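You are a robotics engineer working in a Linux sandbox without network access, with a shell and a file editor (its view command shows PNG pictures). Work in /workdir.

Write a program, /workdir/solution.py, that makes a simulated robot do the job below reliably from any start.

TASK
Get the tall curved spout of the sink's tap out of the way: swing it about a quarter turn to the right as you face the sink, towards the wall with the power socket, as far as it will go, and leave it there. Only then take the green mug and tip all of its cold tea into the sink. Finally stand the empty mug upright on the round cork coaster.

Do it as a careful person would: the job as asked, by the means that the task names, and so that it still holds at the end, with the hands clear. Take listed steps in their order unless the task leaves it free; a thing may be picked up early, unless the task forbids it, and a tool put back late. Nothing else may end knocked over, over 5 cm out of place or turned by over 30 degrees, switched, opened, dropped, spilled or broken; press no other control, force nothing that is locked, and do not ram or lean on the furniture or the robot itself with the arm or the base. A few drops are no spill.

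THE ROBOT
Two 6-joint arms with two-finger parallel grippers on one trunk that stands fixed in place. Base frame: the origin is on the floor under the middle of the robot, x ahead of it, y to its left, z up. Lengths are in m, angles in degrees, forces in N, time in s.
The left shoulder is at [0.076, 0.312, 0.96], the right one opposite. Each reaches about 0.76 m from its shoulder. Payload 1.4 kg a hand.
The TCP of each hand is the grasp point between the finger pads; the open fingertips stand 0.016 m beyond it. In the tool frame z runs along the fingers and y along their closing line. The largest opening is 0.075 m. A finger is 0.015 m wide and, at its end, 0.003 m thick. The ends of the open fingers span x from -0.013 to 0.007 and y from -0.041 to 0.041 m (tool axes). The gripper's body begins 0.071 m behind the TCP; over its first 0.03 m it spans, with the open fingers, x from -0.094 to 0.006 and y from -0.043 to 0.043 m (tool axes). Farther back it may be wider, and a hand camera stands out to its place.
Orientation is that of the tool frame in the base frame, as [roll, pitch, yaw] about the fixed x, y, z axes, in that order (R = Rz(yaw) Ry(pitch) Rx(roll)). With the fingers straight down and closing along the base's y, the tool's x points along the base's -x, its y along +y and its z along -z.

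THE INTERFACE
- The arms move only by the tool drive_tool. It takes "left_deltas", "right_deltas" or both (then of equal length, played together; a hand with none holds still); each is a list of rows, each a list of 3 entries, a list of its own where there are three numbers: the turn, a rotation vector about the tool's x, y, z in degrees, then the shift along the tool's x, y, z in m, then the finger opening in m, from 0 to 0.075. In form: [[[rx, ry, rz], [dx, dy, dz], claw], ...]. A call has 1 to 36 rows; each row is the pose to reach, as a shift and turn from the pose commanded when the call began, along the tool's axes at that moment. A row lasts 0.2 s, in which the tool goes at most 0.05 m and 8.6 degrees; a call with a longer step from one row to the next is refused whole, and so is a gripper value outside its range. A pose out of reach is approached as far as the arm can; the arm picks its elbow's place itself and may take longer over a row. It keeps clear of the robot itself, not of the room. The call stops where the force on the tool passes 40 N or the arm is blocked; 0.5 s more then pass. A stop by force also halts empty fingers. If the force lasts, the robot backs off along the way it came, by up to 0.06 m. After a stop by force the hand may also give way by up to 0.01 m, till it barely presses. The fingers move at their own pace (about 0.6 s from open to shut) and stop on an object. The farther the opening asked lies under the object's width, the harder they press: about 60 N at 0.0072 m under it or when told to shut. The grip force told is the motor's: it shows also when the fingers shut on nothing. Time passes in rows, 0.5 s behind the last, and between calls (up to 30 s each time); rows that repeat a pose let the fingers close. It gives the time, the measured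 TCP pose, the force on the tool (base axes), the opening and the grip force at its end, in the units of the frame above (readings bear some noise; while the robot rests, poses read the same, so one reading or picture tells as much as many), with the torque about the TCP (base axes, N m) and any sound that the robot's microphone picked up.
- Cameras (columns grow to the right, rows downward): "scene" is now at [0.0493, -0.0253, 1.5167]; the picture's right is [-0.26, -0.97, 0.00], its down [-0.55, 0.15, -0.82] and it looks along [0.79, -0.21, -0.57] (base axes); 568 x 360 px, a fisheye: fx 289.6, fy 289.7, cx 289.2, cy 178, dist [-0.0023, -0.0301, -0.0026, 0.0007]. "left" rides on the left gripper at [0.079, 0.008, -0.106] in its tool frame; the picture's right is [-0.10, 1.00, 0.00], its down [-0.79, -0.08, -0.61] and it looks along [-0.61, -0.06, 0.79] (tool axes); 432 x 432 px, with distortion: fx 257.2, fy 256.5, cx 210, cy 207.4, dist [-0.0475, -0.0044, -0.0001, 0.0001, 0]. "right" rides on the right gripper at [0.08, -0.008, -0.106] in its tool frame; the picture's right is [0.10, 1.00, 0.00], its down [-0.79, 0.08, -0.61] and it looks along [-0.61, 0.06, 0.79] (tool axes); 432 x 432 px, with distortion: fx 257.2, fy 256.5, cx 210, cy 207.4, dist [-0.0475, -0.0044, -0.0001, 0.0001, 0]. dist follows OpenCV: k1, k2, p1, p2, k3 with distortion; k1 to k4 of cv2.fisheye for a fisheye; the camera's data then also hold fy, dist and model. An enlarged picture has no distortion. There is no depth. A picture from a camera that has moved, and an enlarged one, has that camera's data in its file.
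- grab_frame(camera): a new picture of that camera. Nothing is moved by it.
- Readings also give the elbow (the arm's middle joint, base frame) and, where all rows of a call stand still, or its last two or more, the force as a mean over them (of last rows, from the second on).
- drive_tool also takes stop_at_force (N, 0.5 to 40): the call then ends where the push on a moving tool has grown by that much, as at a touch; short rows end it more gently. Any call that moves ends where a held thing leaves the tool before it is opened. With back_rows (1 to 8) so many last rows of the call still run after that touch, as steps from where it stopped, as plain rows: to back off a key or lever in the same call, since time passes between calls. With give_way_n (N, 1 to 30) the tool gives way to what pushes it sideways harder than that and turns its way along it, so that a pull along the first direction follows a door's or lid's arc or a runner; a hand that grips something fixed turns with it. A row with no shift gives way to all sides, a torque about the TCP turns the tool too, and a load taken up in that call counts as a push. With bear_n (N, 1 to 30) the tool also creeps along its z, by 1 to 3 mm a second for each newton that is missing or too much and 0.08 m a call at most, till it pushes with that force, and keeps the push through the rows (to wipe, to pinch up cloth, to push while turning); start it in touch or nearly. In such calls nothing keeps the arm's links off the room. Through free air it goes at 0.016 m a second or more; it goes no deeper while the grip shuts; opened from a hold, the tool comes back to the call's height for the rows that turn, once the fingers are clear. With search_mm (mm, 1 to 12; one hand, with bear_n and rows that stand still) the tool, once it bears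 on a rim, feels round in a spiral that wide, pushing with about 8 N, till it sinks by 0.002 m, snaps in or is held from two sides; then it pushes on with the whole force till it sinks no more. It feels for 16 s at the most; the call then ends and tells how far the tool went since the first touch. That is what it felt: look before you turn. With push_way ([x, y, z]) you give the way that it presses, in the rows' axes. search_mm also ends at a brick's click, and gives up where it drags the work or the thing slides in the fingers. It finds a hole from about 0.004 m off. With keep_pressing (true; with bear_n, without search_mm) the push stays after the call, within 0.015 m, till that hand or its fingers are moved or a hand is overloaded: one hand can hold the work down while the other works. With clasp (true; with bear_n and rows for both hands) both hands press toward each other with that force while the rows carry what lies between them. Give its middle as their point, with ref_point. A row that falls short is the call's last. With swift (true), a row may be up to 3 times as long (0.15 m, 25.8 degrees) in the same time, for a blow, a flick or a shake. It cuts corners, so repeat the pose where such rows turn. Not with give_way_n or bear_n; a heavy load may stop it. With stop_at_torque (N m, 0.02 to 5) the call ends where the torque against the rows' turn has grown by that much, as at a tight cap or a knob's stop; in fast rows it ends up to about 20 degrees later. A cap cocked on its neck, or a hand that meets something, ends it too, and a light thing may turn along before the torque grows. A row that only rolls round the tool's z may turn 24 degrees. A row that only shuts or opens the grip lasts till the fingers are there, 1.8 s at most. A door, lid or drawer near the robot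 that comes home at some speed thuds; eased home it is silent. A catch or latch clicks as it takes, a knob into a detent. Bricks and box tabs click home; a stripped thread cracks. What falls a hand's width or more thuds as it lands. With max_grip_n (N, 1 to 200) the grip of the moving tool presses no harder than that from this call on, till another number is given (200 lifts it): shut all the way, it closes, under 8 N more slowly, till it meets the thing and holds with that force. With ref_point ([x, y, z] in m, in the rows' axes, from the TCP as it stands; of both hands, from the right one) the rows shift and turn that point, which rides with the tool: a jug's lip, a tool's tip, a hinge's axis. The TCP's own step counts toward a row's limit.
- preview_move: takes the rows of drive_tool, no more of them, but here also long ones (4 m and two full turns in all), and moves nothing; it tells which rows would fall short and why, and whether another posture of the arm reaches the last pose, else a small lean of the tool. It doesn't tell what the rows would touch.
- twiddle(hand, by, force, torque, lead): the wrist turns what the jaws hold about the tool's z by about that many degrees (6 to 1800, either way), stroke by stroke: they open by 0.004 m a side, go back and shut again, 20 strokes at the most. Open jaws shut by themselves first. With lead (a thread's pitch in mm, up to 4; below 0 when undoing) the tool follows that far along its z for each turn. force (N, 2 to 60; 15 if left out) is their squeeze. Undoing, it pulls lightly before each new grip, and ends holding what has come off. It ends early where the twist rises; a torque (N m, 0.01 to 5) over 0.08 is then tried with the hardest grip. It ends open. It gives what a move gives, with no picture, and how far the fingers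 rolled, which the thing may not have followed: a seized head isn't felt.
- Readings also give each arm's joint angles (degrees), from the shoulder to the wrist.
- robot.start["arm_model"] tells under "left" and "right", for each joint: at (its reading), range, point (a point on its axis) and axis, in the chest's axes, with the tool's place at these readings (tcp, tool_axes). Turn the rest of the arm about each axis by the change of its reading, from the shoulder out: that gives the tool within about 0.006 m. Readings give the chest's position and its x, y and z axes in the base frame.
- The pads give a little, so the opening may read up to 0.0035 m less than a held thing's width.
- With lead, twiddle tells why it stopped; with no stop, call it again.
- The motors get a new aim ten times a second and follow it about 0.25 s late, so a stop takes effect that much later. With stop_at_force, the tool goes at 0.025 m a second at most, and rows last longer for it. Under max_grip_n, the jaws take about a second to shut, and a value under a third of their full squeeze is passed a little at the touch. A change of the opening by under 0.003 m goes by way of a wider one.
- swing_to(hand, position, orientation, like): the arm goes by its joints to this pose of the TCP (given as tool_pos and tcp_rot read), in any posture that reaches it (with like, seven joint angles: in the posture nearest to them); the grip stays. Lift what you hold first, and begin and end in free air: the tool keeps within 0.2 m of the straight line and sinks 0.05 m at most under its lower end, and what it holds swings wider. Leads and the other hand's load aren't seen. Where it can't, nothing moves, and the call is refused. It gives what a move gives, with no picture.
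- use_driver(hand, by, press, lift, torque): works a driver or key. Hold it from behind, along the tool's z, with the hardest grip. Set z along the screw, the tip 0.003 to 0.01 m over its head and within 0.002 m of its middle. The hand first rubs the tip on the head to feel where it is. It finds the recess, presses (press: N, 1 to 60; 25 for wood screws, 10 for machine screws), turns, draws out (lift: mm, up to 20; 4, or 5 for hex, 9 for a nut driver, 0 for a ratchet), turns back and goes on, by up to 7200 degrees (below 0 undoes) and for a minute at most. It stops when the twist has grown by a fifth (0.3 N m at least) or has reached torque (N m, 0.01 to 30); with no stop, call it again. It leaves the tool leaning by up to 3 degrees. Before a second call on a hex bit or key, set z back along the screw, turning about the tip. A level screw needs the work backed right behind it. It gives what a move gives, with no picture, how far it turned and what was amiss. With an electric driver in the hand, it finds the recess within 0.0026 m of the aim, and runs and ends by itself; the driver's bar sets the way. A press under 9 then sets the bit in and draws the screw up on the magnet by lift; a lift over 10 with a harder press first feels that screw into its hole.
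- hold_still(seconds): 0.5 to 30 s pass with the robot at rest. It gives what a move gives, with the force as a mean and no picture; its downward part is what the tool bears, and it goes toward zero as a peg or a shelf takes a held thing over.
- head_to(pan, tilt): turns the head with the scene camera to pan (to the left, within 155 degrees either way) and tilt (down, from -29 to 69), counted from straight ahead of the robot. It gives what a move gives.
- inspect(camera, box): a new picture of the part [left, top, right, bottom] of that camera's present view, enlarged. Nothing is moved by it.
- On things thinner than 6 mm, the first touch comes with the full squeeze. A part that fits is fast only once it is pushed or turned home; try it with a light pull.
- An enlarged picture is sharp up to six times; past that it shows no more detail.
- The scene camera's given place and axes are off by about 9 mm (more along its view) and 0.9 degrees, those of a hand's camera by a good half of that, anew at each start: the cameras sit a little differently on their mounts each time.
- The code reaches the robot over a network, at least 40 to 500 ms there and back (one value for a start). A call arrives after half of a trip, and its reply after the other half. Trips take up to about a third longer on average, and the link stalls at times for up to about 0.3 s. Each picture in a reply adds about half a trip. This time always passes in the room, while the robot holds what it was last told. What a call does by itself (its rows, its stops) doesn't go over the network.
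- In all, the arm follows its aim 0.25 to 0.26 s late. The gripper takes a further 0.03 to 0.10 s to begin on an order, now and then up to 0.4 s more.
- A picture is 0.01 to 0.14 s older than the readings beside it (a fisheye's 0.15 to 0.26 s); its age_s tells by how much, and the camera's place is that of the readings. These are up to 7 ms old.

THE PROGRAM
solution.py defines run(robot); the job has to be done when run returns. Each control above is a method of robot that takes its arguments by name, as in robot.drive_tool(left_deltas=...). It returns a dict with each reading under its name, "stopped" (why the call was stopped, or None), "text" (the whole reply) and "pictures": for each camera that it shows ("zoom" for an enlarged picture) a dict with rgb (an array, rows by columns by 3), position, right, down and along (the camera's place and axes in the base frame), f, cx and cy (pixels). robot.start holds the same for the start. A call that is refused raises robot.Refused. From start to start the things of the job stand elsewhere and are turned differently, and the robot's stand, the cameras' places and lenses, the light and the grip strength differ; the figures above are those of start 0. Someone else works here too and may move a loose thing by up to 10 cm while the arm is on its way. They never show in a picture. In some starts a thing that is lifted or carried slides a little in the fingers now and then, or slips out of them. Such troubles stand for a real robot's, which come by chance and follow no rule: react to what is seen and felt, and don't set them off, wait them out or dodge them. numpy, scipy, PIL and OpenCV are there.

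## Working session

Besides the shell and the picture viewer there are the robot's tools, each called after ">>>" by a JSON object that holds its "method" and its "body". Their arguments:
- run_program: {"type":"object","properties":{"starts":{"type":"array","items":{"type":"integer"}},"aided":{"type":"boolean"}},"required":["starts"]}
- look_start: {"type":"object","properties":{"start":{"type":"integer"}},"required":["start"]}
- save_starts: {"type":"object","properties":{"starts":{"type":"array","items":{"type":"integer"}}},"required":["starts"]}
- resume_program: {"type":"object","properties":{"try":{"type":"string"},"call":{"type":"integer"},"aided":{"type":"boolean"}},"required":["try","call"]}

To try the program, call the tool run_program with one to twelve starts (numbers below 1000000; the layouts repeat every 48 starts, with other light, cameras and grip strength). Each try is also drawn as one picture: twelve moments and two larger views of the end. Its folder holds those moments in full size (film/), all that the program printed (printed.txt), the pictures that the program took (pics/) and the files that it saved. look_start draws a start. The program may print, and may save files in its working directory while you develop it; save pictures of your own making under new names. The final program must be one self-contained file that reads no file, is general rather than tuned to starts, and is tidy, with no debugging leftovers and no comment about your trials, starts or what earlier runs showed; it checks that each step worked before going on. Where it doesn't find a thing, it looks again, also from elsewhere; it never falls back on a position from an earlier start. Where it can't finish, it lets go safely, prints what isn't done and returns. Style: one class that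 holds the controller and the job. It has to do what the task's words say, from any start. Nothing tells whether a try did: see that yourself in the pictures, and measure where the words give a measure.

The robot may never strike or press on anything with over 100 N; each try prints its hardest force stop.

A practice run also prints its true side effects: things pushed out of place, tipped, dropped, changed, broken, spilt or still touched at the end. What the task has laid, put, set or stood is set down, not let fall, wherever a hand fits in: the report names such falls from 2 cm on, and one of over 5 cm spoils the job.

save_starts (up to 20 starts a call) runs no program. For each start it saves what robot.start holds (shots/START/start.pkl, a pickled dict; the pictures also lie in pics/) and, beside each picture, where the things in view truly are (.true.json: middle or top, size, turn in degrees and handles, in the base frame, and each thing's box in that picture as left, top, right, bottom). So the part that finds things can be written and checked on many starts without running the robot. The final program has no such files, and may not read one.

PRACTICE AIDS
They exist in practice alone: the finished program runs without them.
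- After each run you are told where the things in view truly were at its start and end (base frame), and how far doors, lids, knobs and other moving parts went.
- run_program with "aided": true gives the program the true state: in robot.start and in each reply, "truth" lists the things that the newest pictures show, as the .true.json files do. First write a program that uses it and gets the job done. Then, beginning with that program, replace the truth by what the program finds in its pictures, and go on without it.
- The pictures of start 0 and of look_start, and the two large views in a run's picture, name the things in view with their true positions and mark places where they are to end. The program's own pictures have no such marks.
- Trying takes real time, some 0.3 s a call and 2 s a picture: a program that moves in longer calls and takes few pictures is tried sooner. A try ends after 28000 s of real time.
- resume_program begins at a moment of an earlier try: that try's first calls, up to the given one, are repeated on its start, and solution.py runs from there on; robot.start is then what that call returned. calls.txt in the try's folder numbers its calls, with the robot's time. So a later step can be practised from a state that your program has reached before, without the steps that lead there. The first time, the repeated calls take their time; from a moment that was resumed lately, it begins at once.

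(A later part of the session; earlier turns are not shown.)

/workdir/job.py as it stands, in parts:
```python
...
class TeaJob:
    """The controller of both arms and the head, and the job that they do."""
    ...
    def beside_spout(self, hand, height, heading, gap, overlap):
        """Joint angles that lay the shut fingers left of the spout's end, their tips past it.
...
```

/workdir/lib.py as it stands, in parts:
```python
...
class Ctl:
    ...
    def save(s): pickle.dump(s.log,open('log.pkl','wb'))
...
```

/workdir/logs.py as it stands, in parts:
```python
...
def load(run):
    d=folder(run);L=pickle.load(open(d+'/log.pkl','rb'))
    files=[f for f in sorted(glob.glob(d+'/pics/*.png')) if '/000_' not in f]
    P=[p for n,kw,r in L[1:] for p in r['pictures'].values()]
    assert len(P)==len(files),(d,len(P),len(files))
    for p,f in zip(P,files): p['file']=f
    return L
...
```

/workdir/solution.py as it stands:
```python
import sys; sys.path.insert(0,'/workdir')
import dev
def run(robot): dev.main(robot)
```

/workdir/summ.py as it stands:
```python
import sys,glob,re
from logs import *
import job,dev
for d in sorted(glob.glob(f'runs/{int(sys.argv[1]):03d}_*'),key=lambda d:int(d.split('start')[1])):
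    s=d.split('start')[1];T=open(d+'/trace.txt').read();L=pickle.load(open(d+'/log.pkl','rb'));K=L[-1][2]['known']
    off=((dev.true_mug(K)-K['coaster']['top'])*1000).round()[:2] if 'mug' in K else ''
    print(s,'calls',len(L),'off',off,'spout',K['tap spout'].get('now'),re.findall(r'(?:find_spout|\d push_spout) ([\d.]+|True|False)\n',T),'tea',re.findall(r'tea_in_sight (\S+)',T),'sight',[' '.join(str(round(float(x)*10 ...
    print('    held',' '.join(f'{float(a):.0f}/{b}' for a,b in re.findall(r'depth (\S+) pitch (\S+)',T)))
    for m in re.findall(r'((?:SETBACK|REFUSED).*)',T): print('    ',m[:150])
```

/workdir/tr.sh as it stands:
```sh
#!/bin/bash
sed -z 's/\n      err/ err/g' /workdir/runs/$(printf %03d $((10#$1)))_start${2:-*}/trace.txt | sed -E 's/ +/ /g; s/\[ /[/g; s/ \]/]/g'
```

>>> {"method": "run_program", "body": {"starts": [98,62,63,64,65,69,73,74,79,100,104,106], "aided": true}}

```text
start 98: the program ran to its end; ended at 134 s after 70 calls; force stops 0; side effects: none; picture: runs/031_start98/film.png
truly, at the start (base frame, m): tap spout middle [0.811, -0.137, 1.182], turned to -30.0 degrees (shut 0.0, open 60.0); mug middle [0.451, 0.184, 0.957], turned 166.0 degrees; sink bowl middle [0.644, -0.176, 0.752], turned -90.0 degrees; coaster top [0.608, 0.256, 0.916], turned 177.0 degrees; kitchen scale tare button middle [0.442, 0.525, 0.929], slid to -0.0 (shut 0.0, open 0.002); sponge middle [0.448, 0.38, 0.926]; kitchen scale middle [0.528, 0.58, 0.919], turned -90.0 degrees; tap lever middle [0.878, -0.235, 0.982], turned to -0.0 degrees (shut 0.0, open 40.0); top service counter drawer middle [0.575, 0.493, 0.779], slid to 0.0 (shut 0.0, open 0.475); mug middle [0.488, -0.74, 0.957], turned -120.0 degrees; coaster middle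 [0.608, 0.256, 0.913], turned 177.0 degrees; tumbler middle [0.659, 0.37, 0.956], turned -90.0 degrees
truly, at the end (base frame, m): tap spout middle [0.839, -0.243, 1.182], turned to 60.0 degrees (shut 0.0, open 60.0); mug middle [0.595, 0.258, 0.963], turned 176.0 degrees; sink bowl middle [0.644, -0.176, 0.752], turned -90.0 degrees; coaster top [0.608, 0.256, 0.916], turned 177.0 degrees; sponge middle [0.448, 0.38, 0.926]; kitchen scale middle [0.528, 0.58, 0.919], turned -90.0 degrees; mug middle [0.488, -0.74, 0.957], turned -120.0 degrees
truly, parts that move: tap spout turns from 0 (shut) to 60 (open) degrees: -30 at the start, -30 to 60 on the way, 60 at the end; kitchen scale tare button slides from 0 (shut) to 2 (open) mm: -0 at the start, -0 to -0 on the way, -0 at the end; tap lever turns from 0 (shut) to 40 (open) degrees: -0 at the start, -0 to -0 on the way, -0 at the end; top service counter drawer slides from 0 (shut) to 475 (open) mm: 0 at the start, 0 to 0 on the way, 0 at the end; spray bottle trigger turns from 0 (shut) to 20 (open) degrees: -0 at the start, -0 to -0 on the way, -0 at the end; second service counter drawer slides from 0 (shut) to 475 (open) mm: 0 at the start, 0 to 0 on the way, 0 at the end

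start 62: the program ran to its end; ended at 193 s after 83 calls; force stops 0; side effects: none; picture: runs/031_start62/film.png
truly, at the start (base frame, m): tap spout middle [0.811, -0.037, 1.182], turned to -30.0 degrees (shut 0.0, open 60.0); mug middle [0.412, 0.306, 0.957], turned -132.0 degrees; sink bowl middle [0.644, -0.076, 0.752], turned -90.0 degrees; coaster top [0.745, 0.292, 0.916], turned -36.0 degrees; sponge middle [0.448, 0.48, 0.926]; kitchen scale middle [0.528, 0.68, 0.919], turned -90.0 degrees; tap lever middle [0.878, -0.135, 0.982], turned to -0.0 degrees (shut 0.0, open 40.0); mug middle [0.488, -0.64, 0.957], turned -120.0 degrees; top service counter drawer middle [0.575, 0.593, 0.779], slid to 0.0 (shut 0.0, open 0.475)
truly, at the end (base frame, m): tap spout middle [0.839, -0.143, 1.182], turned to 60.0 degrees (shut 0.0, open 60.0); mug middle [0.728, 0.278, 0.963], turned -127.0 degrees; sink bowl middle [0.644, -0.076, 0.752], turned -90.0 degrees; sponge middle [0.448, 0.48, 0.926]; mug middle [0.488, -0.64, 0.957], turned -120.0 degrees; kitchen scale middle [0.528, 0.68, 0.919], turned -90.0 degrees; teapot lid middle [0.507, -0.844, 1.039], turned -100.0 degrees
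truly, parts that move: tap spout turns from 0 (shut) to 60 (open) degrees: -30 at the start, -30 to 60 on the way, 60 at the end; tap lever turns from 0 (shut) to 40 (open) degrees: -0 at the start, -0 to -0 on the way, -0 at the end; top service counter drawer slides from 0 (shut) to 475 (open) mm: 0 at the start, 0 to 0 on the way, 0 at the end; kitchen scale tare button slides from 0 (shut) to 2 (open) mm: -0 at the start, -0 to -0 on the way, -0 at the end

start 63: the program ran to its end; ended at 139 s after 71 calls; force stops 0; side effects: none; picture: runs/031_start63/film.png
truly, at the start (base frame, m): tap spout middle [0.811, -0.137, 1.182], turned to -30.0 degrees (shut 0.0, open 60.0); mug middle [0.463, 0.132, 0.957], turned 0.0 degrees; sink bowl middle [0.644, -0.176, 0.752], turned -90.0 degrees; coaster top [0.633, 0.207, 0.916], turned -76.0 degrees; kitchen scale tare button middle [0.442, 0.525, 0.929], slid to -0.0 (shut 0.0, open 0.002); sponge middle [0.448, 0.38, 0.926]; kitchen scale middle [0.528, 0.58, 0.919], turned -90.0 degrees; tap lever middle [0.878, -0.235, 0.982], turned to -0.0 degrees (shut 0.0, open 40.0); top service counter drawer middle [0.575, 0.493, 0.779], slid to 0.0 (shut 0.0, open 0.475); mug middle [0.488, -0.74, 0.957], turned -120.0 degrees
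truly, at the end (base frame, m): tap spout middle [0.839, -0.243, 1.182], turned to 60.0 degrees (shut 0.0, open 60.0); mug middle [0.652, 0.22, 0.963], turned 35.0 degrees; sink bowl middle [0.644, -0.176, 0.752], turned -90.0 degrees; coaster top [0.633, 0.207, 0.916], turned -76.0 degrees; sponge middle [0.448, 0.38, 0.926]; kitchen scale middle [0.528, 0.58, 0.919], turned -90.0 degrees; mug middle [0.488, -0.74, 0.957], turned -120.0 degrees
truly, parts that move: tap spout turns from 0 (shut) to 60 (open) degrees: -30 at the start, -30 to 60 on the way, 60 at the end; kitchen scale tare button slides from 0 (shut) to 2 (open) mm: -0 at the start, -0 to -0 on the way, -0 at the end; tap lever turns from 0 (shut) to 40 (open) degrees: -0 at the start, -0 to -0 on the way, -0 at the end; top service counter drawer slides from 0 (shut) to 475 (open) mm: 0 at the start, 0 to 0 on the way, 0 at the end; second service counter drawer slides from 0 (shut) to 475 (open) mm: 0 at the start, 0 to 0 on the way, 0 at the end

start 64: the program ran to its end; ended at 241 s after 120 calls; force stops 0; side effects: none; picture: runs/031_start64/film.png
truly, at the start (base frame, m): tap spout middle [0.861, 0.013, 1.182], turned to -30.0 degrees (shut 0.0, open 60.0); mug middle [0.511, 0.358, 0.957], turned 66.0 degrees; sink bowl middle [0.695, -0.026, 0.752], turned -90.0 degrees; coaster top [0.678, 0.4, 0.916], turned -75.0 degrees; sponge middle [0.498, 0.53, 0.926]; mug middle [0.538, -0.59, 0.957], turned -120.0 degrees; coaster middle [0.678, 0.4, 0.913], turned -75.0 degrees
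truly, at the end (base frame, m): tap spout middle [0.889, -0.093, 1.182], turned to 60.0 degrees (shut 0.0, open 60.0); mug middle [0.682, 0.423, 0.963], turned 83.0 degrees; sink bowl middle [0.695, -0.026, 0.752], turned -90.0 degrees; coaster top [0.678, 0.4, 0.916], turned -75.0 degrees; sponge middle [0.498, 0.53, 0.926]; mug middle [0.538, -0.59, 0.957], turned -120.0 degrees; teapot lid middle [0.557, -0.794, 1.039], turned -100.0 degrees; teapot middle [0.558, -0.79, 0.969], turned -100.0 degrees; kitchen scale middle [0.578, 0.73, 0.919], turned -90.0 degrees
truly, parts that move: tap spout turns from 0 (shut) to 60 (open) degrees: -30 at the start, -30 to 60 on the way, 60 at the end; kitchen scale tare button slides from 0 (shut) to 2 (open) mm: -0 at the start, -0 to -0 on the way, -0 at the end; tap lever turns from 0 (shut) to 40 (open) degrees: -0 at the start, -0 to -0 on the way, -0 at the end; top service counter drawer slides from 0 (shut) to 475 (open) mm: 0 at the start, 0 to 0 on the way, 0 at the end; second service counter drawer slides from 0 (shut) to 475 (open) mm: 0 at the start, 0 to 0 on the way, 0 at the end; spray bottle trigger turns from 0 (shut) to 20 (open) degrees: -0 at the start, -0 to -0 on the way, -0 at the end

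start 65: the program ran to its end; ended at 129 s after 73 calls; force stops 0; side effects: none; picture: runs/031_start65/film.png
truly, at the start (base frame, m): tap spout middle [0.811, -0.137, 1.182], turned to -30.0 degrees (shut 0.0, open 60.0); mug middle [0.397, 0.232, 0.957], turned 155.0 degrees; sink bowl middle [0.644, -0.176, 0.752], turned -90.0 degrees; coaster top [0.643, 0.196, 0.916], turned -118.0 degrees; kitchen scale tare button middle [0.442, 0.525, 0.929], slid to -0.0 (shut 0.0, open 0.002); sponge middle [0.448, 0.38, 0.926]; kitchen scale middle [0.528, 0.58, 0.919], turned -90.0 degrees; tap lever middle [0.878, -0.235, 0.982], turned to -0.0 degrees (shut 0.0, open 40.0); tumbler middle [0.628, 0.41, 0.956], turned -90.0 degrees; top service counter drawer middle [0.575, 0.493, 0.779], slid to 0.0 (shut 0.0, open 0.475); mug middle [0.488, -0.74, 0.957], turned -120.0 degrees
truly, at the end (base frame, m): tap spout middle [0.839, -0.243, 1.182], turned to 60.0 degrees (shut 0.0, open 60.0); mug middle [0.623, 0.201, 0.963], turned 165.0 degrees; sink bowl middle [0.644, -0.176, 0.752], turned -90.0 degrees; coaster top [0.643, 0.196, 0.916], turned -118.0 degrees; sponge middle [0.448, 0.38, 0.926]; kitchen scale middle [0.528, 0.58, 0.919], turned -90.0 degrees; mug middle [0.488, -0.74, 0.957], turned -120.0 degrees; tumbler middle [0.628, 0.41, 0.956], turned -90.0 degrees
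truly, parts that move: tap spout turns from 0 (shut) to 60 (open) degrees: -30 at the start, -30 to 60 on the way, 60 at the end; kitchen scale tare button slides from 0 (shut) to 2 (open) mm: -0 at the start, -0 to -0 on the way, -0 at the end; tap lever turns from 0 (shut) to 40 (open) degrees: -0 at the start, -0 to -0 on the way, -0 at the end; top service counter drawer slides from 0 (shut) to 475 (open) mm: 0 at the start, 0 to 0 on the way, 0 at the end; second service counter drawer slides from 0 (shut) to 475 (open) mm: 0 at the start, 0 to 0 on the way, 0 at the end

start 69: the program ran to its end; ended at 151 s after 75 calls; force stops 0; side effects: none; picture: runs/031_start69/film.png
truly, at the start (base frame, m): tap spout middle [0.811, -0.137, 1.182], turned to -30.0 degrees (shut 0.0, open 60.0); mug middle [0.386, 0.19, 0.957], turned -39.0 degrees; sink bowl middle [0.644, -0.176, 0.752], turned -90.0 degrees; coaster top [0.597, 0.179, 0.916], turned 24.0 degrees; kitchen scale tare button middle [0.442, 0.525, 0.929], slid to -0.0 (shut 0.0, open 0.002); sponge middle [0.448, 0.38, 0.926]; kitchen scale middle [0.528, 0.58, 0.919], turned -90.0 degrees; tap lever middle [0.878, -0.235, 0.982], turned to -0.0 degrees (shut 0.0, open 40.0); tumbler middle [0.628, 0.408, 0.956], turned -90.0 degrees; top service counter drawer middle [0.575, 0.493, 0.779], slid to 0.0 (shut 0.0, open 0.475); mug middle [0.488, -0.74, 0.957], turned -120.0 degrees
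truly, at the end (base frame, m): tap spout middle [0.839, -0.243, 1.182], turned to 60.0 degrees (shut 0.0, open 60.0); mug middle [0.608, 0.165, 0.963], turned -43.0 degrees; sink bowl middle [0.644, -0.176, 0.752], turned -90.0 degrees; coaster top [0.597, 0.178, 0.916], turned 24.0 degrees; sponge middle [0.448, 0.38, 0.926]; kitchen scale middle [0.528, 0.58, 0.919], turned -90.0 degrees; mug middle [0.488, -0.74, 0.957], turned -120.0 degrees
truly, parts that move: tap spout turns from 0 (shut) to 60 (open) degrees: -30 at the start, -30 to 60 on the way, 60 at the end; kitchen scale tare button slides from 0 (shut) to 2 (open) mm: -0 at the start, -0 to -0 on the way, -0 at the end; tap lever turns from 0 (shut) to 40 (open) degrees: -0 at the start, -0 to -0 on the way, -0 at the end; top service counter drawer slides from 0 (shut) to 475 (open) mm: 0 at the start, 0 to 0 on the way, 0 at the end

start 73: the program ran to its end; ended at 138 s after 77 calls; force stops 0; side effects: none; picture: runs/031_start73/film.png
truly, at the start (base frame, m): tap spout middle [0.811, -0.137, 1.182], turned to -30.0 degrees (shut 0.0, open 60.0); mug middle [0.404, 0.224, 0.957], turned -40.0 degrees; sink bowl middle [0.644, -0.176, 0.752], turned -90.0 degrees; coaster top [0.627, 0.16, 0.916], turned -79.0 degrees; kitchen scale tare button middle [0.442, 0.525, 0.929], slid to -0.0 (shut 0.0, open 0.002); sponge middle [0.448, 0.38, 0.926]; kitchen scale middle [0.528, 0.58, 0.919], turned -90.0 degrees; tap lever middle [0.878, -0.235, 0.982], turned to -0.0 degrees (shut 0.0, open 40.0); top service counter drawer middle [0.575, 0.493, 0.779], slid to 0.0 (shut 0.0, open 0.475); tumbler middle [0.628, 0.331, 0.956], turned -90.0 degrees; mug middle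 [0.488, -0.74, 0.957], turned -120.0 degrees
truly, at the end (base frame, m): tap spout middle [0.839, -0.243, 1.182], turned to 60.0 degrees (shut 0.0, open 60.0); mug middle [0.633, 0.147, 0.963], turned -55.0 degrees; sink bowl middle [0.644, -0.176, 0.752], turned -90.0 degrees; coaster top [0.628, 0.159, 0.916], turned -79.0 degrees; sponge middle [0.448, 0.38, 0.926]; mug middle [0.488, -0.74, 0.957], turned -120.0 degrees; kitchen scale middle [0.528, 0.58, 0.919], turned -90.0 degrees
truly, parts that move: tap spout turns from 0 (shut) to 60 (open) degrees: -30 at the start, -30 to 60 on the way, 60 at the end; kitchen scale tare button slides from 0 (shut) to 2 (open) mm: -0 at the start, -0 to -0 on the way, -0 at the end; tap lever turns from 0 (shut) to 40 (open) degrees: -0 at the start, -0 to -0 on the way, -0 at the end; top service counter drawer slides from 0 (shut) to 475 (open) mm: 0 at the start, 0 to 0 on the way, 0 at the end; second service counter drawer slides from 0 (shut) to 475 (open) mm: 0 at the start, 0 to 0 on the way, 0 at the end

start 74: the program ran to its end; ended at 193 s after 95 calls; force stops 1, the hardest at 40 N; side effects: none; picture: runs/031_start74/film.png
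truly, at the start (base frame, m): tap spout middle [0.811, -0.037, 1.182], turned to -30.0 degrees (shut 0.0, open 60.0); mug middle [0.443, 0.282, 0.957], turned -65.0 degrees; sink bowl middle [0.644, -0.076, 0.752], turned -90.0 degrees; coaster top [0.732, 0.256, 0.916], turned -124.0 degrees; sponge middle [0.448, 0.48, 0.926]; kitchen scale middle [0.528, 0.68, 0.919], turned -90.0 degrees; tap lever middle [0.878, -0.135, 0.982], turned to -0.0 degrees (shut 0.0, open 40.0); mug middle [0.488, -0.64, 0.957], turned -120.0 degrees; tumbler middle [0.665, 0.47, 0.956], turned -90.0 degrees; top service counter drawer middle [0.575, 0.593, 0.779], slid to 0.0 (shut 0.0, open 0.475)
truly, at the end (base frame, m): tap spout middle [0.839, -0.143, 1.182], turned to 60.0 degrees (shut 0.0, open 60.0); mug middle [0.738, 0.241, 0.963], turned -55.0 degrees; sink bowl middle [0.644, -0.076, 0.752], turned -90.0 degrees; coaster top [0.732, 0.256, 0.916], turned -124.0 degrees; sponge middle [0.448, 0.48, 0.926]; mug middle [0.488, -0.64, 0.957], turned -120.0 degrees; kitchen scale middle [0.528, 0.68, 0.919], turned -90.0 degrees; teapot lid middle [0.507, -0.844, 1.039], turned -100.0 degrees; teapot middle [0.508, -0.84, 0.969], turned -100.0 degrees
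truly, parts that move: tap spout turns from 0 (shut) to 60 (open) degrees: -30 at the start, -30 to 60 on the way, 60 at the end; tap lever turns from 0 (shut) to 40 (open) degrees: -0 at the start, -0 to -0 on the way, -0 at the end; top service counter drawer slides from 0 (shut) to 475 (open) mm: 0 at the start, 0 to 0 on the way, 0 at the end; kitchen scale tare button slides from 0 (shut) to 2 (open) mm: -0 at the start, -0 to -0 on the way, -0 at the end

start 79: the program ran to its end; ended at 169 s after 89 calls; force stops 0; side effects: none; picture: runs/031_start79/film.png
truly, at the start (base frame, m): tap spout middle [0.811, 0.063, 1.182], turned to -30.0 degrees (shut 0.0, open 60.0); mug middle [0.451, 0.354, 0.957], turned 59.0 degrees; sink bowl middle [0.644, 0.024, 0.752], turned -90.0 degrees; coaster top [0.689, 0.385, 0.916], turned -71.0 degrees; mug middle [0.488, -0.54, 0.957], turned -120.0 degrees; sponge middle [0.448, 0.58, 0.926]; teapot middle [0.508, -0.74, 0.969], turned -100.0 degrees; teapot lid middle [0.507, -0.744, 1.039], turned -100.0 degrees; tumbler middle [0.628, 0.528, 0.956], turned -90.0 degrees; coaster middle [0.689, 0.385, 0.913], turned -71.0 degrees
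truly, at the end (base frame, m): tap spout middle [0.839, -0.043, 1.182], turned to 60.0 degrees (shut 0.0, open 60.0); mug middle [0.695, 0.401, 0.963], turned 66.0 degrees; sink bowl middle [0.644, 0.024, 0.752], turned -90.0 degrees; coaster top [0.689, 0.385, 0.916], turned -71.0 degrees; sponge middle [0.448, 0.58, 0.926]; mug middle [0.488, -0.54, 0.957], turned -120.0 degrees; teapot lid middle [0.507, -0.744, 1.039], turned -100.0 degrees; teapot middle [0.508, -0.74, 0.969], turned -100.0 degrees; tumbler middle [0.628, 0.528, 0.956], turned -90.0 degrees; kitchen scale middle [0.528, 0.78, 0.919], turned -90.0 degrees
truly, parts that move: tap spout turns from 0 (shut) to 60 (open) degrees: -30 at the start, -30 to 60 on the way, 60 at the end; kitchen scale tare button slides from 0 (shut) to 2 (open) mm: -0 at the start, -0 to -0 on the way, -0 at the end; tap lever turns from 0 (shut) to 40 (open) degrees: -0 at the start, -0 to -0 on the way, -0 at the end; top service counter drawer slides from 0 (shut) to 475 (open) mm: 0 at the start, 0 to 0 on the way, 0 at the end

start 100: the program ran to its end; ended at 143 s after 78 calls; force stops 0; side effects: none; picture: runs/031_start100/film.png
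truly, at the start (base frame, m): tap spout middle [0.811, -0.037, 1.182], turned to -30.0 degrees (shut 0.0, open 60.0); mug middle [0.374, 0.223, 0.957], turned -119.0 degrees; sink bowl middle [0.644, -0.076, 0.752], turned -90.0 degrees; coaster top [0.502, 0.362, 0.916], turned 1.0 degrees; sponge middle [0.448, 0.48, 0.926]; coaster middle [0.502, 0.362, 0.913], turned 1.0 degrees; kitchen scale middle [0.528, 0.68, 0.919], turned -90.0 degrees; tumbler middle [0.628, 0.443, 0.956], turned -90.0 degrees; tap lever middle [0.878, -0.135, 0.982], turned to -0.0 degrees (shut 0.0, open 40.0); mug middle [0.488, -0.64, 0.957], turned -120.0 degrees; top service counter drawer middle [0.575, 0.593, 0.779], slid to 0.0 (shut 0.0, open 0.475)
truly, at the end (base frame, m): tap spout middle [0.839, -0.143, 1.182], turned to 60.0 degrees (shut 0.0, open 60.0); mug middle [0.495, 0.346, 0.963], turned -108.0 degrees; sink bowl middle [0.644, -0.076, 0.752], turned -90.0 degrees; coaster top [0.502, 0.362, 0.916], turned 1.0 degrees; sponge middle [0.448, 0.48, 0.926]; mug middle [0.488, -0.64, 0.957], turned -120.0 degrees; coaster middle [0.502, 0.362, 0.913], turned 1.0 degrees; kitchen scale middle [0.528, 0.68, 0.919], turned -90.0 degrees; teapot lid middle [0.507, -0.844, 1.039], turned -100.0 degrees; teapot middle [0.508, -0.84, 0.969], turned -100.0 degrees; tumbler middle [0.628, 0.443, 0.956], turned -90.0 degrees
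truly, parts that move: tap spout turns from 0 (shut) to 60 (open) degrees: -30 at the start, -30 to 60 on the way, 60 at the end; tap lever turns from 0 (shut) to 40 (open) degrees: -0 at the start, -0 to -0 on the way, -0 at the end; top service counter drawer slides from 0 (shut) to 475 (open) mm: 0 at the start, 0 to 0 on the way, 0 at the end; kitchen scale tare button slides from 0 (shut) to 2 (open) mm: -0 at the start, -0 to -0 on the way, -0 at the end; second service counter drawer slides from 0 (shut) to 475 (open) mm: 0 at the start, 0 to 0 on the way, 0 at the end

start 104: the program ran to its end; ended at 148 s after 74 calls; force stops 0; side effects: none; picture: runs/031_start104/film.png
truly, at the start (base frame, m): tap spout middle [0.811, -0.137, 1.182], turned to -30.0 degrees (shut 0.0, open 60.0); mug middle [0.389, 0.208, 0.957], turned -46.0 degrees; sink bowl middle [0.644, -0.176, 0.752], turned -90.0 degrees; coaster top [0.648, 0.154, 0.916], turned -174.0 degrees; kitchen scale tare button middle [0.442, 0.525, 0.929], slid to -0.0 (shut 0.0, open 0.002); sponge middle [0.448, 0.38, 0.926]; kitchen scale middle [0.528, 0.58, 0.919], turned -90.0 degrees; tumbler middle [0.597, 0.37, 0.956], turned -90.0 degrees; tap lever middle [0.878, -0.235, 0.982], turned to -0.0 degrees (shut 0.0, open 40.0); top service counter drawer middle [0.575, 0.493, 0.779], slid to 0.0 (shut 0.0, open 0.475); mug middle [0.488, -0.74, 0.957], turned -120.0 degrees
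truly, at the end (base frame, m): tap spout middle [0.839, -0.243, 1.182], turned to 60.0 degrees (shut 0.0, open 60.0); mug middle [0.658, 0.141, 0.963], turned -45.0 degrees; sink bowl middle [0.644, -0.176, 0.752], turned -90.0 degrees; coaster top [0.649, 0.153, 0.916], turned -173.0 degrees; sponge middle [0.448, 0.38, 0.926]; kitchen scale middle [0.528, 0.58, 0.919], turned -90.0 degrees; mug middle [0.488, -0.74, 0.957], turned -120.0 degrees; tumbler middle [0.597, 0.37, 0.956], turned -90.0 degrees
truly, parts that move: tap spout turns from 0 (shut) to 60 (open) degrees: -30 at the start, -30 to 60 on the way, 60 at the end; kitchen scale tare button slides from 0 (shut) to 2 (open) mm: -0 at the start, -0 to -0 on the way, -0 at the end; tap lever turns from 0 (shut) to 40 (open) degrees: -0 at the start, -0 to -0 on the way, -0 at the end; top service counter drawer slides from 0 (shut) to 475 (open) mm: 0 at the start, 0 to 0 on the way, 0 at the end

start 106: the program ran to its end; ended at 133 s after 72 calls; force stops 0; side effects: none; picture: runs/031_start106/film.png
truly, at the start (base frame, m): tap spout middle [0.811, -0.137, 1.182], turned to -30.0 degrees (shut 0.0, open 60.0); mug middle [0.398, 0.236, 0.957], turned 91.0 degrees; sink bowl middle [0.644, -0.176, 0.752], turned -90.0 degrees; coaster top [0.676, 0.181, 0.916], turned -153.0 degrees; kitchen scale tare button middle [0.442, 0.525, 0.929], slid to -0.0 (shut 0.0, open 0.002); sponge middle [0.448, 0.38, 0.926]; kitchen scale middle [0.528, 0.58, 0.919], turned -90.0 degrees; tap lever middle [0.878, -0.235, 0.982], turned to -0.0 degrees (shut 0.0, open 40.0); top service counter drawer middle [0.575, 0.493, 0.779], slid to 0.0 (shut 0.0, open 0.475); tumbler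 middle [0.628, 0.325, 0.956], turned -90.0 degrees; mug middle [0.488, -0.74, 0.957], turned -120.0 degrees
truly, at the end (base frame, m): tap spout middle [0.839, -0.243, 1.182], turned to 60.0 degrees (shut 0.0, open 60.0); mug middle [0.662, 0.194, 0.963], turned 137.0 degrees; sink bowl middle [0.644, -0.176, 0.752], turned -90.0 degrees; coaster top [0.676, 0.181, 0.916], turned -153.0 degrees; sponge middle [0.448, 0.38, 0.926]; kitchen scale middle [0.528, 0.58, 0.919], turned -90.0 degrees; mug middle [0.488, -0.74, 0.957], turned -120.0 degrees
truly, parts that move: tap spout turns from 0 (shut) to 60 (open) degrees: -30 at the start, -30 to 60 on the way, 60 at the end; kitchen scale tare button slides from 0 (shut) to 2 (open) mm: -0 at the start, -0 to -0 on the way, -0 at the end; tap lever turns from 0 (shut) to 40 (open) degrees: -0 at the start, -0 to -0 on the way, -0 at the end; top service counter drawer slides from 0 (shut) to 475 (open) mm: 0 at the start, 0 to 0 on the way, 0 at the end
```

```bash
cd /workdir && python3 summ.py 31
```

```text
62 calls 84 off [-7.  2.] spout 60.0 ['150.0', 'False', '175.5', 'True', '241.5'] tea ['0.0'] sight ['-8 5', '8 7', '-1 -1']
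    held 16/39 16/39 16/41 16/40 16/40 16/40 14/41
63 calls 72 off [3. 2.] spout 60.0 ['150.0', 'True', '243.0'] tea ['0.0'] sight ['-10 3', '6 4']
    held 21/46 22/47 21/51 21/50 22/58 19/57 19/57
64 calls 121 off [2. 4.] spout 60.0 ['150.0', 'False', '175.5', 'False', '237.0', 'False', '237.0', 'False', '237.0', 'True', '237.0'] tea ['0.0'] sight ['-2 1', '5 4']
    held 22/41 22/42 20/51 21/51 22/51 21/51 20/51
65 calls 74 off [-2.  0.] spout 60.0 ['150.0', 'True', '240.0'] tea ['0.0'] sight ['1 0', '1 2']
    held 20/43 22/47 23/54 23/53 24/54 23/54 23/54
69 calls 76 off [-3. -0.] spout 60.0 ['150.0', 'True', '243.0'] tea ['0.0'] sight ['5 9', '8 4', '0 1']
    held 19/45 20/46 19/48 20/49 23/49 20/49 20/50
73 calls 78 off [-6.  4.] spout 60.0 ['150.0', 'True', '240.0'] tea ['0.0'] sight ['-7 -8', '13 2', '0 5']
    held 24/43 24/44 24/45 24/45 24/46 23/46 24/46
74 calls 96 off [-5.  1.] spout 60.0 ['151.5', 'False', '175.5', '241.5', 'True', '241.5'] tea ['0.0'] sight ['-5 7', '9 8', '0 -3']
    held 19/40 20/44 20/46 20/46 22/47 20/46 20/47
     SETBACK the right arm stopped in row 5 (right hand): the force on the tool passed its limit at 40 N (the readings are from after the stop); the comman
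79 calls 90 off [-2. -1.] spout 60.0 ['151.5', 'False', '178.5', 'True', '240.0', 'True', '240.0'] tea ['0.0'] sight ['-1 4', '4 3']
    held 16/41 16/42 17/43 17/43 18/42 17/43 17/43
98 calls 71 off [6. 1.] spout 60.0 ['150.0', 'True', '241.5'] tea ['0.0'] sight ['-16 0', '7 2']
    held 18/45 19/46 19/48 18/48 20/48 18/48 19/49
100 calls 79 off [-1.  2.] spout 60.0 ['150.0', 'False', '175.5', 'True', '240.0'] tea ['0.0'] sight ['-2 8', '2 4']
    held 22/48 23/49 24/51 24/51 26/52 24/56 24/56
104 calls 75 off [-4.  1.] spout 60.0 ['150.0', 'True', '241.5'] tea ['0.0'] sight ['6 -4', '10 1', '1 2']
    held 18/41 19/42 19/44 18/45 20/46 18/45 19/45
106 calls 73 off [-0.  0.] spout 60.0 ['150.0', 'True', '243.0'] tea ['0.0'] sight ['-6 0', '5 2']
    held 20/39 20/39 20/42 19/40 19/40 19/44 19/44
```

```bash
cd /workdir && ./tr.sh 31 74 | grep -E 'spout|SETBACK' | cut -c1-200 | head -40; echo; ./tr.sh 31 64 | grep -E 'spout|SETBACK' | cut -c1-170 | sed -n 8,40p
```

```text
 12 find_spout 151.5
13 push_spout<swing_spout l [0.749 0.07 1.166] w 0.0 q [18 54 44 -24 86 0] -30.0 err [-1 1 7]
14 push_spout<swing_spout l [0.719 -0.004 1.151] w 0.0 q [25 53 47 -24 90 0] -19.0 err [3 7 -8]
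15 push_spout<swing_spout l [0.709 -0.053 1.162] w 0.0 q [28 59 37 -26 89 0] -3.9 err [2 8 5]
16 push_spout<swing_spout l [0.701 -0.044 1.153] w 0.0 q [28 54 49 -31 89 0] -3.5 err [1 -5 -9]
17 push_spout<swing_spout l [0.582 0.039 1.155] w 0.0 q [26 19 105 -52 86 0] -3.5 err [3 -3 -7]
18 park<push_spout<swing_spout l [0.253 0.53 1.16] w 0.0 q [-50 -19 90 59 90 0] -3.5 err [3 4 -1]
 19 push_spout False
 21 find_spout 175.5
22 push_spout<swing_spout r [0.678 0.002 1.167] w 0.0 q [27 41 67 -34 94 0] -3.5 err [-4 0 9]
23 push_spout<swing_spout r [0.705 -0.101 1.147] w 0.0 q [17 38 74 -35 91 0] 17.7 err [1 7 -11]
24 push_spout<swing_spout r [0.753 -0.165 1.169] w 0.0 q [11 46 56 -28 91 0] 41.2 err [-3 5 8]
25 push_spout<swing_spout r [0.801 -0.21 1.162] w 0.0 q [6 66 31 -32 84 0] 60.0 err [-2 5 5]
26 push_spout<swing_spout r [0.802 -0.211 1.155] w 0.0 q [5 66 30 -31 81 1] 60.0 err [-5 29 -1]
27 push_spout<swing_spout r [0.807 -0.208 1.137] w 0.0 q [5 68 29 -30 80 1] 60.0 stopped in row 5 (right hand): the force on the tool passed its limit at 40 N (the readings are from after the stop); t
SETBACK the right arm stopped in row 5 (right hand): the force on the tool passed its limit at 40 N (the readings are from after the stop); the commanded pose is now the measured one
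28 push_spout<swing_spout r [0.787 -0.205 1.154] w 0.0 q [5 59 45 -39 80 1] 60.0 err [-3 -1 18]
29 push_spout<swing_spout r [0.647 -0.235 1.152] w 0.0 q [3 24 105 -65 79 1] 60.0 err [-1 -2 16]
30 park<push_spout<swing_spout r [0.241 -0.525 1.157] w 0.0 q [-53 -23 94 58 86 0] 60.0 err [-8 2 -3]
 33 find_spout 241.5
34 push_spout<swing_spout r [0.793 -0.179 1.173] w 0.0 q [9 64 32 -32 86 0] 60.0 err [-5 -3 24]
35 push_spout<swing_spout r [0.803 -0.209 1.15] w 0.0 q [6 66 32 -31 84 0] 60.0 err [-2 6 3]
36 push_spout<swing_spout r [0.804 -0.211 1.151] w 0.0 q [5 67 30 -31 81 0] 60.0 err [-5 29 4]
37 push_spout<swing_spout r [0.804 -0.213 1.15] w 0.0 q [4 68 28 -31 78 1] 60.0 err [-8 52 4]
38 push_spout<swing_spout r [0.803 -0.215 1.149] w 0.0 q [3 68 29 -32 76 1] 60.0 err [-9 75 4]
39 push_spout<swing_spout r [0.79 -0.207 1.139] w 0.0 q [4 61 44 -39 75 1] 60.0 err [4 5 -10]
40 push_spout<swing_spout r [0.65 -0.246 1.143] w 0.0 q [1 26 104 -64 74 2] 60.0 err [5 2 -5]
41 park<push_spout<swing_spout r [0.255 -0.528 1.157] w 0.0 q [-50 -19 90 59 90 0] 60.0 err [5 -2 -3]
 42 push_spout True
 44 find_spout 241.5

 19 push_spout False
 21 find_spout 175.5
22 push_spout<swing_spout r [0.716 0.051 1.162] w 0.0 q [29 63 34 -31 94 0] -5.3 err [-3 2 7]
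23 push_spout<swing_spout r [0.746 -0.046 1.146] w 0.0 q [20 55 44 -23 90 0] 11.0 err [0 10 -12]
24 push_spout<swing_spout r [0.781 -0.111 1.163] w 0.0 q [15 64 32 -31 90 0] 33.9 err [-5 7 7]
25 push_spout<swing_spout r [0.797 -0.16 1.157] w 0.0 q [10 68 28 -31 88 0] 49.0 err [-5 11 8]
26 push_spout<swing_spout r [0.802 -0.179 1.155] w 0.0 q [9 68 27 -30 87 0] 55.6 err [-4 16 6]
27 push_spout<swing_spout r [0.805 -0.197 1.151] w 0.0 q [7 68 28 -31 86 0] 60.0 err [-4 23 2]
28 push_spout<swing_spout r [0.811 -0.245 1.146] w 0.0 q [3 68 29 -32 87 1] 60.0 err [0 -2 -2]
29 push_spout<swing_spout r [0.813 -0.266 1.142] w 0.0 q [2 68 29 -31 87 0] 60.0 err [1 2 -5]
30 push_spout<swing_spout r [0.813 -0.29 1.142] w 0.0 q [0 68 29 -31 87 0] 60.0 err [1 2 -5]
31 push_spout<swing_spout r [0.802 -0.284 1.13] w 0.0 q [0 61 45 -39 87 0] 60.0 err [4 -1 -12]
32 push_spout<swing_spout r [0.657 -0.281 1.135] w 0.0 q [1 26 105 -64 88 0] 60.0 err [5 -1 -7]
33 park<push_spout<swing_spout r [0.252 -0.529 1.157] w 0.0 q [-50 -19 90 60 90 0] 60.0 err [2 -3 -3]
 34 push_spout False
 36 find_spout 237.0
37 push_spout<swing_spout r [0.791 -0.126 1.15] w 0.0 q [14 67 30 -32 92 0] 60.0 err [-4 0 10]
38 push_spout<swing_spout r [0.802 -0.17 1.146] w 0.0 q [10 69 28 -31 89 0] 60.0 err [-2 1 7]
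39 push_spout<swing_spout r [0.806 -0.191 1.145] w 0.0 q [8 69 28 -31 88 0] 60.0 err [-2 4 6]
40 push_spout<swing_spout r [0.806 -0.194 1.145] w 0.0 q [7 69 28 -31 86 0] 60.0 err [-5 25 6]
41 push_spout<swing_spout r [0.805 -0.199 1.144] w 0.0 q [6 69 29 -33 83 1] 60.0 err [-8 44 5]
42 push_spout<swing_spout r [0.812 -0.272 1.144] w 0.0 q [1 69 29 -32 86 1] 60.0 err [-2 -4 6]
43 push_spout<swing_spout r [0.814 -0.289 1.139] w 0.0 q [0 69 29 -31 86 0] 60.0 err [-1 2 2]
44 push_spout<swing_spout r [0.801 -0.283 1.129] w 0.0 q [1 61 46 -39 87 0] 60.0 err [2 -1 -11]
45 push_spout<swing_spout r [0.657 -0.281 1.131] w 0.0 q [1 26 106 -64 88 0] 60.0 err [4 -1 -8]
46 park<push_spout<swing_spout r [0.252 -0.528 1.158] w 0.0 q [-50 -20 90 59 90 0] 60.0 err [2 -2 -2]
 47 push_spout False
 49 find_spout 237.0
50 push_spout<swing_spout r [0.786 -0.126 1.167] w 0.0 q [14 66 29 -31 92 0] 60.0 err [-3 1 8]
51 push_spout<swing_spout r [0.798 -0.171 1.157] w 0.0 q [10 67 29 -31 90 0] 60.0 err [0 2 -1]
52 push_spout<swing_spout r [0.802 -0.194 1.159] w 0.0 q [8 67 28 -31 89 0] 60.0 err [-1 2 1]
53 push_spout<swing_spout r [0.806 -0.218 1.157] w 0.0 q [6 67 29 -31 88 0] 60.0 err [0 2 -1]
54 push_spout<swing_spout r [0.808 -0.243 1.157] w 0.0 q [4 68 28 -31 87 0] 60.0 err [0 1 -1]
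```

```bash
cd /workdir && ls shots | tr '\n' ' '; python3 - <<'EOF'
import json,glob,pickle,numpy as np,collections,job
C=collections.defaultdict(list)
for d in sorted(glob.glob('shots/*'),key=lambda d:int(d[6:])):
    for f in glob.glob(d+'/pics/*scene.true.json'):
        T=json.load(open(f)); T=T if isinstance(T,list) else T.get('things',T)
        s=[t for t in T if t['name']=='sink bowl'][0]['centre'];c=[t for t in T if t['name']=='coaster' and 'top' in t]
        C[(round(s[0],3),round(s[1],3))].append((int(d[6:]),np.round(c[0]['top'][:2],2).tolist() if c else None))
for k,v in sorted(C.items()): print(k,v)
class R: pass
r=R();r.start=pickle.load(open('shots/0/start.pkl','rb'));J=job.TeaJob(r)
for sink in [(0.644,-0.076),(0.644,0.024),(0.644,0.074),(0.695,-0.076),(0.695,-0.026),(0.695,0.024),(0.695,0.074),(0.745,-0.126),(0.745,-0.026)]:
    J.sink=np.r_[sink,0.91];o=[]
    for el in (28,22,16,10):
        job.ELBOW_STRETCHED=el
        o.append([round(J.beside_spout(h,0.04,a,0,0.03)[1]*1000) for h,a in(('left',150),('right',175),('right',210),('right',240))])
    print(sink,o)
EOF
```

```text
0 1 10 11 12 13 14 15 16 17 18 19 2 20 21 22 23 24 25 26 27 28 29 3 30 31 4 5 6 7 8 9 (0.644, -0.276) [(6, [0.69, 0.07])]
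(0.644, -0.176) [(0, [0.65, 0.22]), (1, [0.64, 0.18]), (2, [0.61, 0.26]), (5, [0.71, 0.15]), (8, [0.65, 0.15]), (10, [0.68, 0.18]), (13, [0.69, 0.2]), (15, [0.63, 0.21]), (17, [0.64, 0.2]), (18, [0.66, 0.2]), (19, [0.55, 0.24]), (21, [0.6, 0.18]), (25, [0.63, 0.16]), (27, [0.61, 0.19]), (30, [0.65, 0.19])]
(0.644, -0.126) [(7, [0.65, 0.23]), (24, [0.53, 0.21])]
(0.644, -0.076) [(3, [0.6, 0.26]), (4, [0.5, 0.36]), (11, [0.57, 0.29]), (14, [0.74, 0.29]), (22, [0.68, 0.31]), (23, [0.64, 0.34]), (26, [0.73, 0.26]), (28, [0.67, 0.3]), (29, [0.53, 0.32])]
(0.644, 0.024) [(31, [0.69, 0.38])]
(0.695, -0.226) [(9, [0.65, 0.11])]
(0.695, -0.026) [(12, [0.71, 0.3]), (16, [0.68, 0.4]), (20, [0.77, 0.36])]
(0.644, -0.076) [[30, 30, 30, 30], [30, 30, 30, 30], [30, 30, 30, 30], [30, 30, 30, 30]]
(0.644, 0.024) [[30, 30, 30, 22], [30, 30, 30, 22], [30, 30, 30, 22], [30, 30, 30, 22]]
(0.644, 0.074) [[30, 21, 30, 12], [30, 21, 30, 12], [30, 21, 30, 12], [30, 21, 30, 12]]
(0.695, -0.076) [[8, 30, 30, -8], [8, 30, 30, -5], [8, 30, 30, -5], [8, 30, 30, -5]]
(0.695, -0.026) [[21, 22, 29, -14], [21, 22, 29, -11], [21, 22, 29, -10], [21, 22, 29, -10]]
(0.695, 0.024) [[29, 6, 21, -23], [29, 6, 21, -20], [29, 6, 21, -19], [29, 6, 21, -19]]
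(0.695, 0.074) [[30, -17, 8, -34], [30, -14, 8, -32], [30, -13, 8, -30], [30, -13, 8, -30]]
(0.745, -0.126) [[-56, 11, 7, -53], [-53, 11, 8, -50], [-52, 11, 8, -49], [-52, 11, 8, -49]]
(0.745, -0.026) [[-22, -18, -9, -62], [-19, -16, -6, -59], [-18, -15, -6, -58], [-18, -15, -6, -58]]
```

```bash
cd /workdir && ls runs/030_start98 runs/030_start98/pics | head -70 | tr '\n' ' '; cut -c1-110 runs/030_start98/calls.txt | sed -n 30,102p
```

```text
runs/030_start98: calls.txt film film.png pics printed.txt solution.py  runs/030_start98/pics: 000_left.json 000_left.png 000_right.json 000_right.png 000_scene.json 000_scene.png 011_scene.json 011_scene.png 012_zoom.json 012_zoom.png 013_scene.json 013_scene.png 014_zoom.json 014_zoom.png 032_scene.json 032_scene.png 033_zoom.json 033_zoom.png 034_scene.json 034_scene.png 035_zoom.json 035_zoom.png 036_scene.json 036_scene.png 037_zoom.json 037_zoom.png 039_zoom.json 039_zoom.png 040_left.json 040_left.png 042_left.json 042_left.png 044_left.json 044_left.png 047_left.json 047_left.png 049_left.json 049_left.png 051_left.json 051_left.png 054_left.json 054_left.png 056_left.json 056_left.png 057_left.json 057_left.png 069_scene.json 069_scene.png 070_zoom.json 070_zoom.png 071_scene.json 071_scene.png 072_zoom.json 072_zoom.png 074_zoom.json 074_zoom.png 075_left.json 075_left.png 076_left.json 076_left.png 079_left.json 30 59.2 s inspect
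31 63.6 s drive_tool
32 63.8 s inspect
33 64.2 s grab_frame
34 64.9 s grab_frame
35 67.8 s drive_tool
36 68.0 s grab_frame
37 70.5 s drive_tool
38 70.6 s grab_frame
39 72.4 s drive_tool
40 72.5 s grab_frame
41 74.3 s drive_tool
42 74.5 s grab_frame
43 77.4 s drive_tool
44 77.5 s grab_frame
45 81.0 s drive_tool
46 81.2 s grab_frame
47 81.6 s grab_frame
48 85.5 s drive_tool
49 87.7 s drive_tool
50 90.5 s drive_tool
51 93.0 s drive_tool
52 95.5 s drive_tool
53 97.4 s drive_tool
54 100.7 s drive_tool
55 101.5 s swing_to
56 101.7 s grab_frame
57 102.0 s inspect
58 102.5 s grab_frame
59 102.7 s inspect
60 107.0 s drive_tool
61 107.1 s inspect
62 107.5 s grab_frame
63 108.1 s grab_frame
64 111.0 s drive_tool
65 111.2 s grab_frame
66 113.7 s drive_tool
67 113.8 s grab_frame
68 115.5 s drive_tool
69 115.7 s grab_frame
70 117.8 s drive_tool
71 118.0 s grab_frame
72 120.9 s drive_tool
73 121.1 s grab_frame
74 124.5 s drive_tool
75 124.6 s grab_frame
76 133.3 s drive_tool
77 136.8 s drive_tool
78 140.5 s hold_still
79 140.6 s grab_frame
80 144.0 s drive_tool
81 144.2 s inspect
82 149.3 s drive_tool
83 149.4 s grab_frame
84 153.6 s drive_tool
85 153.8 s grab_frame
86 154.1 s inspect
87 156.1 s drive_tool
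88 158.6 s drive_tool
89 161.2 s drive_tool
90 161.4 s inspect
91 164.1 s drive_tool
92 165.6 s drive_tool
93 167.3 s drive_tool
94 170.6 s drive_tool
95 172.9 s drive_tool
96 176.2 s drive_tool
97 177.0 s swing_to
98 177.2 s grab_frame
99 177.5 s inspect
100 178.1 s grab_frame
101 178.3 s inspect
```

View /workdir/runs/030_start98/film.png

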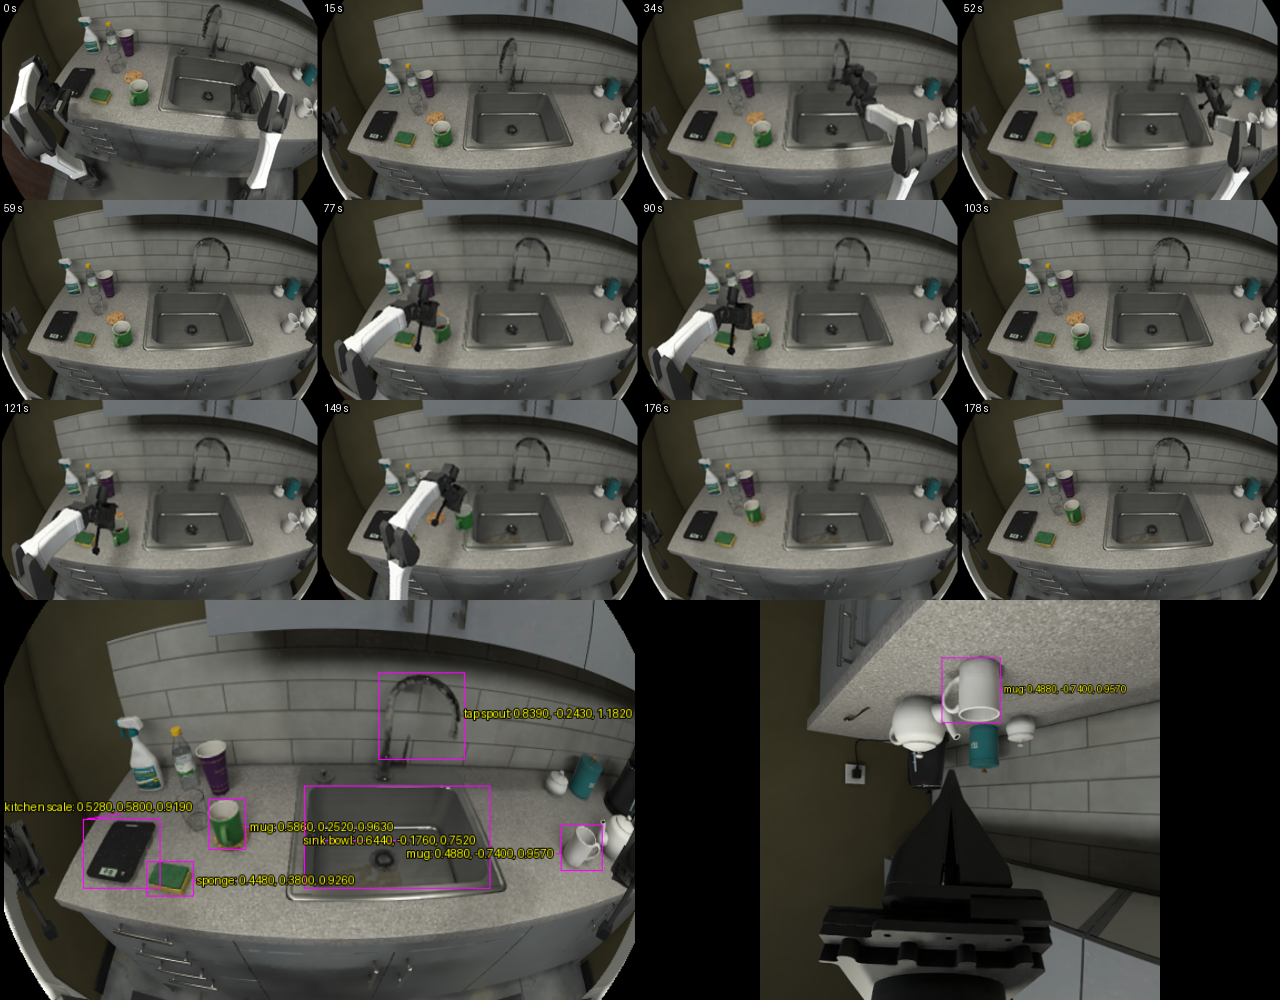

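```bash
cd /workdir && python3 - <<'EOF'
from PIL import Image
import numpy as np
ims=[np.array(Image.open(f'runs/030_start98/pics/{n:03d}_left.png').convert('RGB')) for n in (51,54,56)]
Image.fromarray((255*(np.hstack(ims)/255.)**0.6).astype(np.uint8)).save('v/a.png')
EOF
cat runs/030_start98/pics/056_left.json
```

```text
{"position": [0.443, 0.2048, 1.0668], "right": [0.5269, 0.8442, 0.099], "down": [0.2121, -0.2434, 0.9465], "along": [0.823, -0.4777, -0.3073], "f": 257.2, "cx": 210.0, "cy": 207.4, "fy": 256.5, "dist": [-0.0475, -0.0044, -0.0001, 0.0001, 0], "model": "radial", "age_s": 0.122}
```

View /workdir/v/a.png

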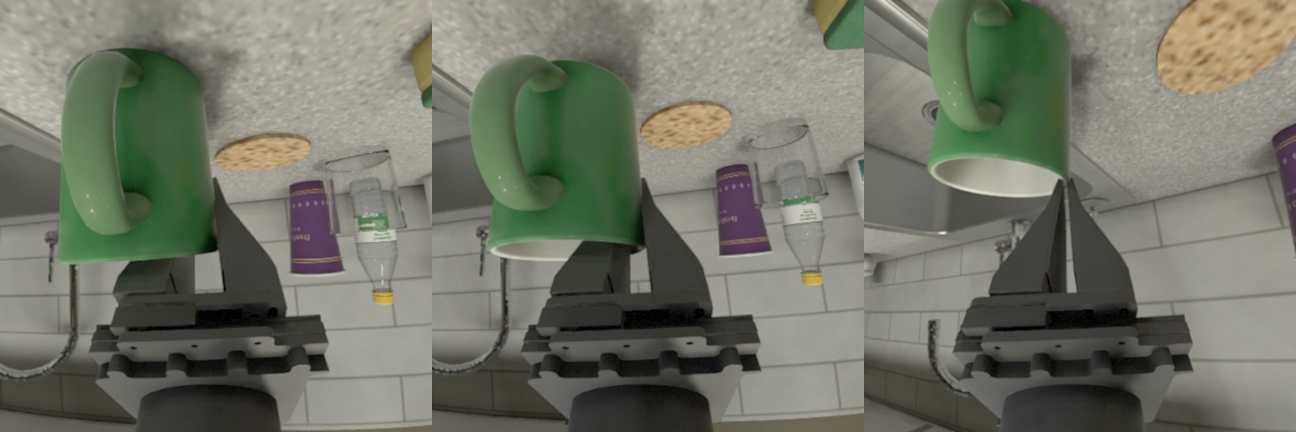

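```bash
cd /workdir && cp job.py solution.py && cp job.py job_v5.py && grep -nE 'open\(|import|print|pickle|truth' solution.py
```

```text
5:import cv2
6:import numpy as np
7:from scipy.optimize import least_squares
8:from scipy.spatial import cKDTree
9:from scipy.spatial.transform import Rotation
953:            print(f"Not done: swinging the spout, emptying and standing the mug ({amiss}).")
957:            print(f"Not done: {'' if self.emptied else 'emptying and '}standing the mug ({amiss}).")
```

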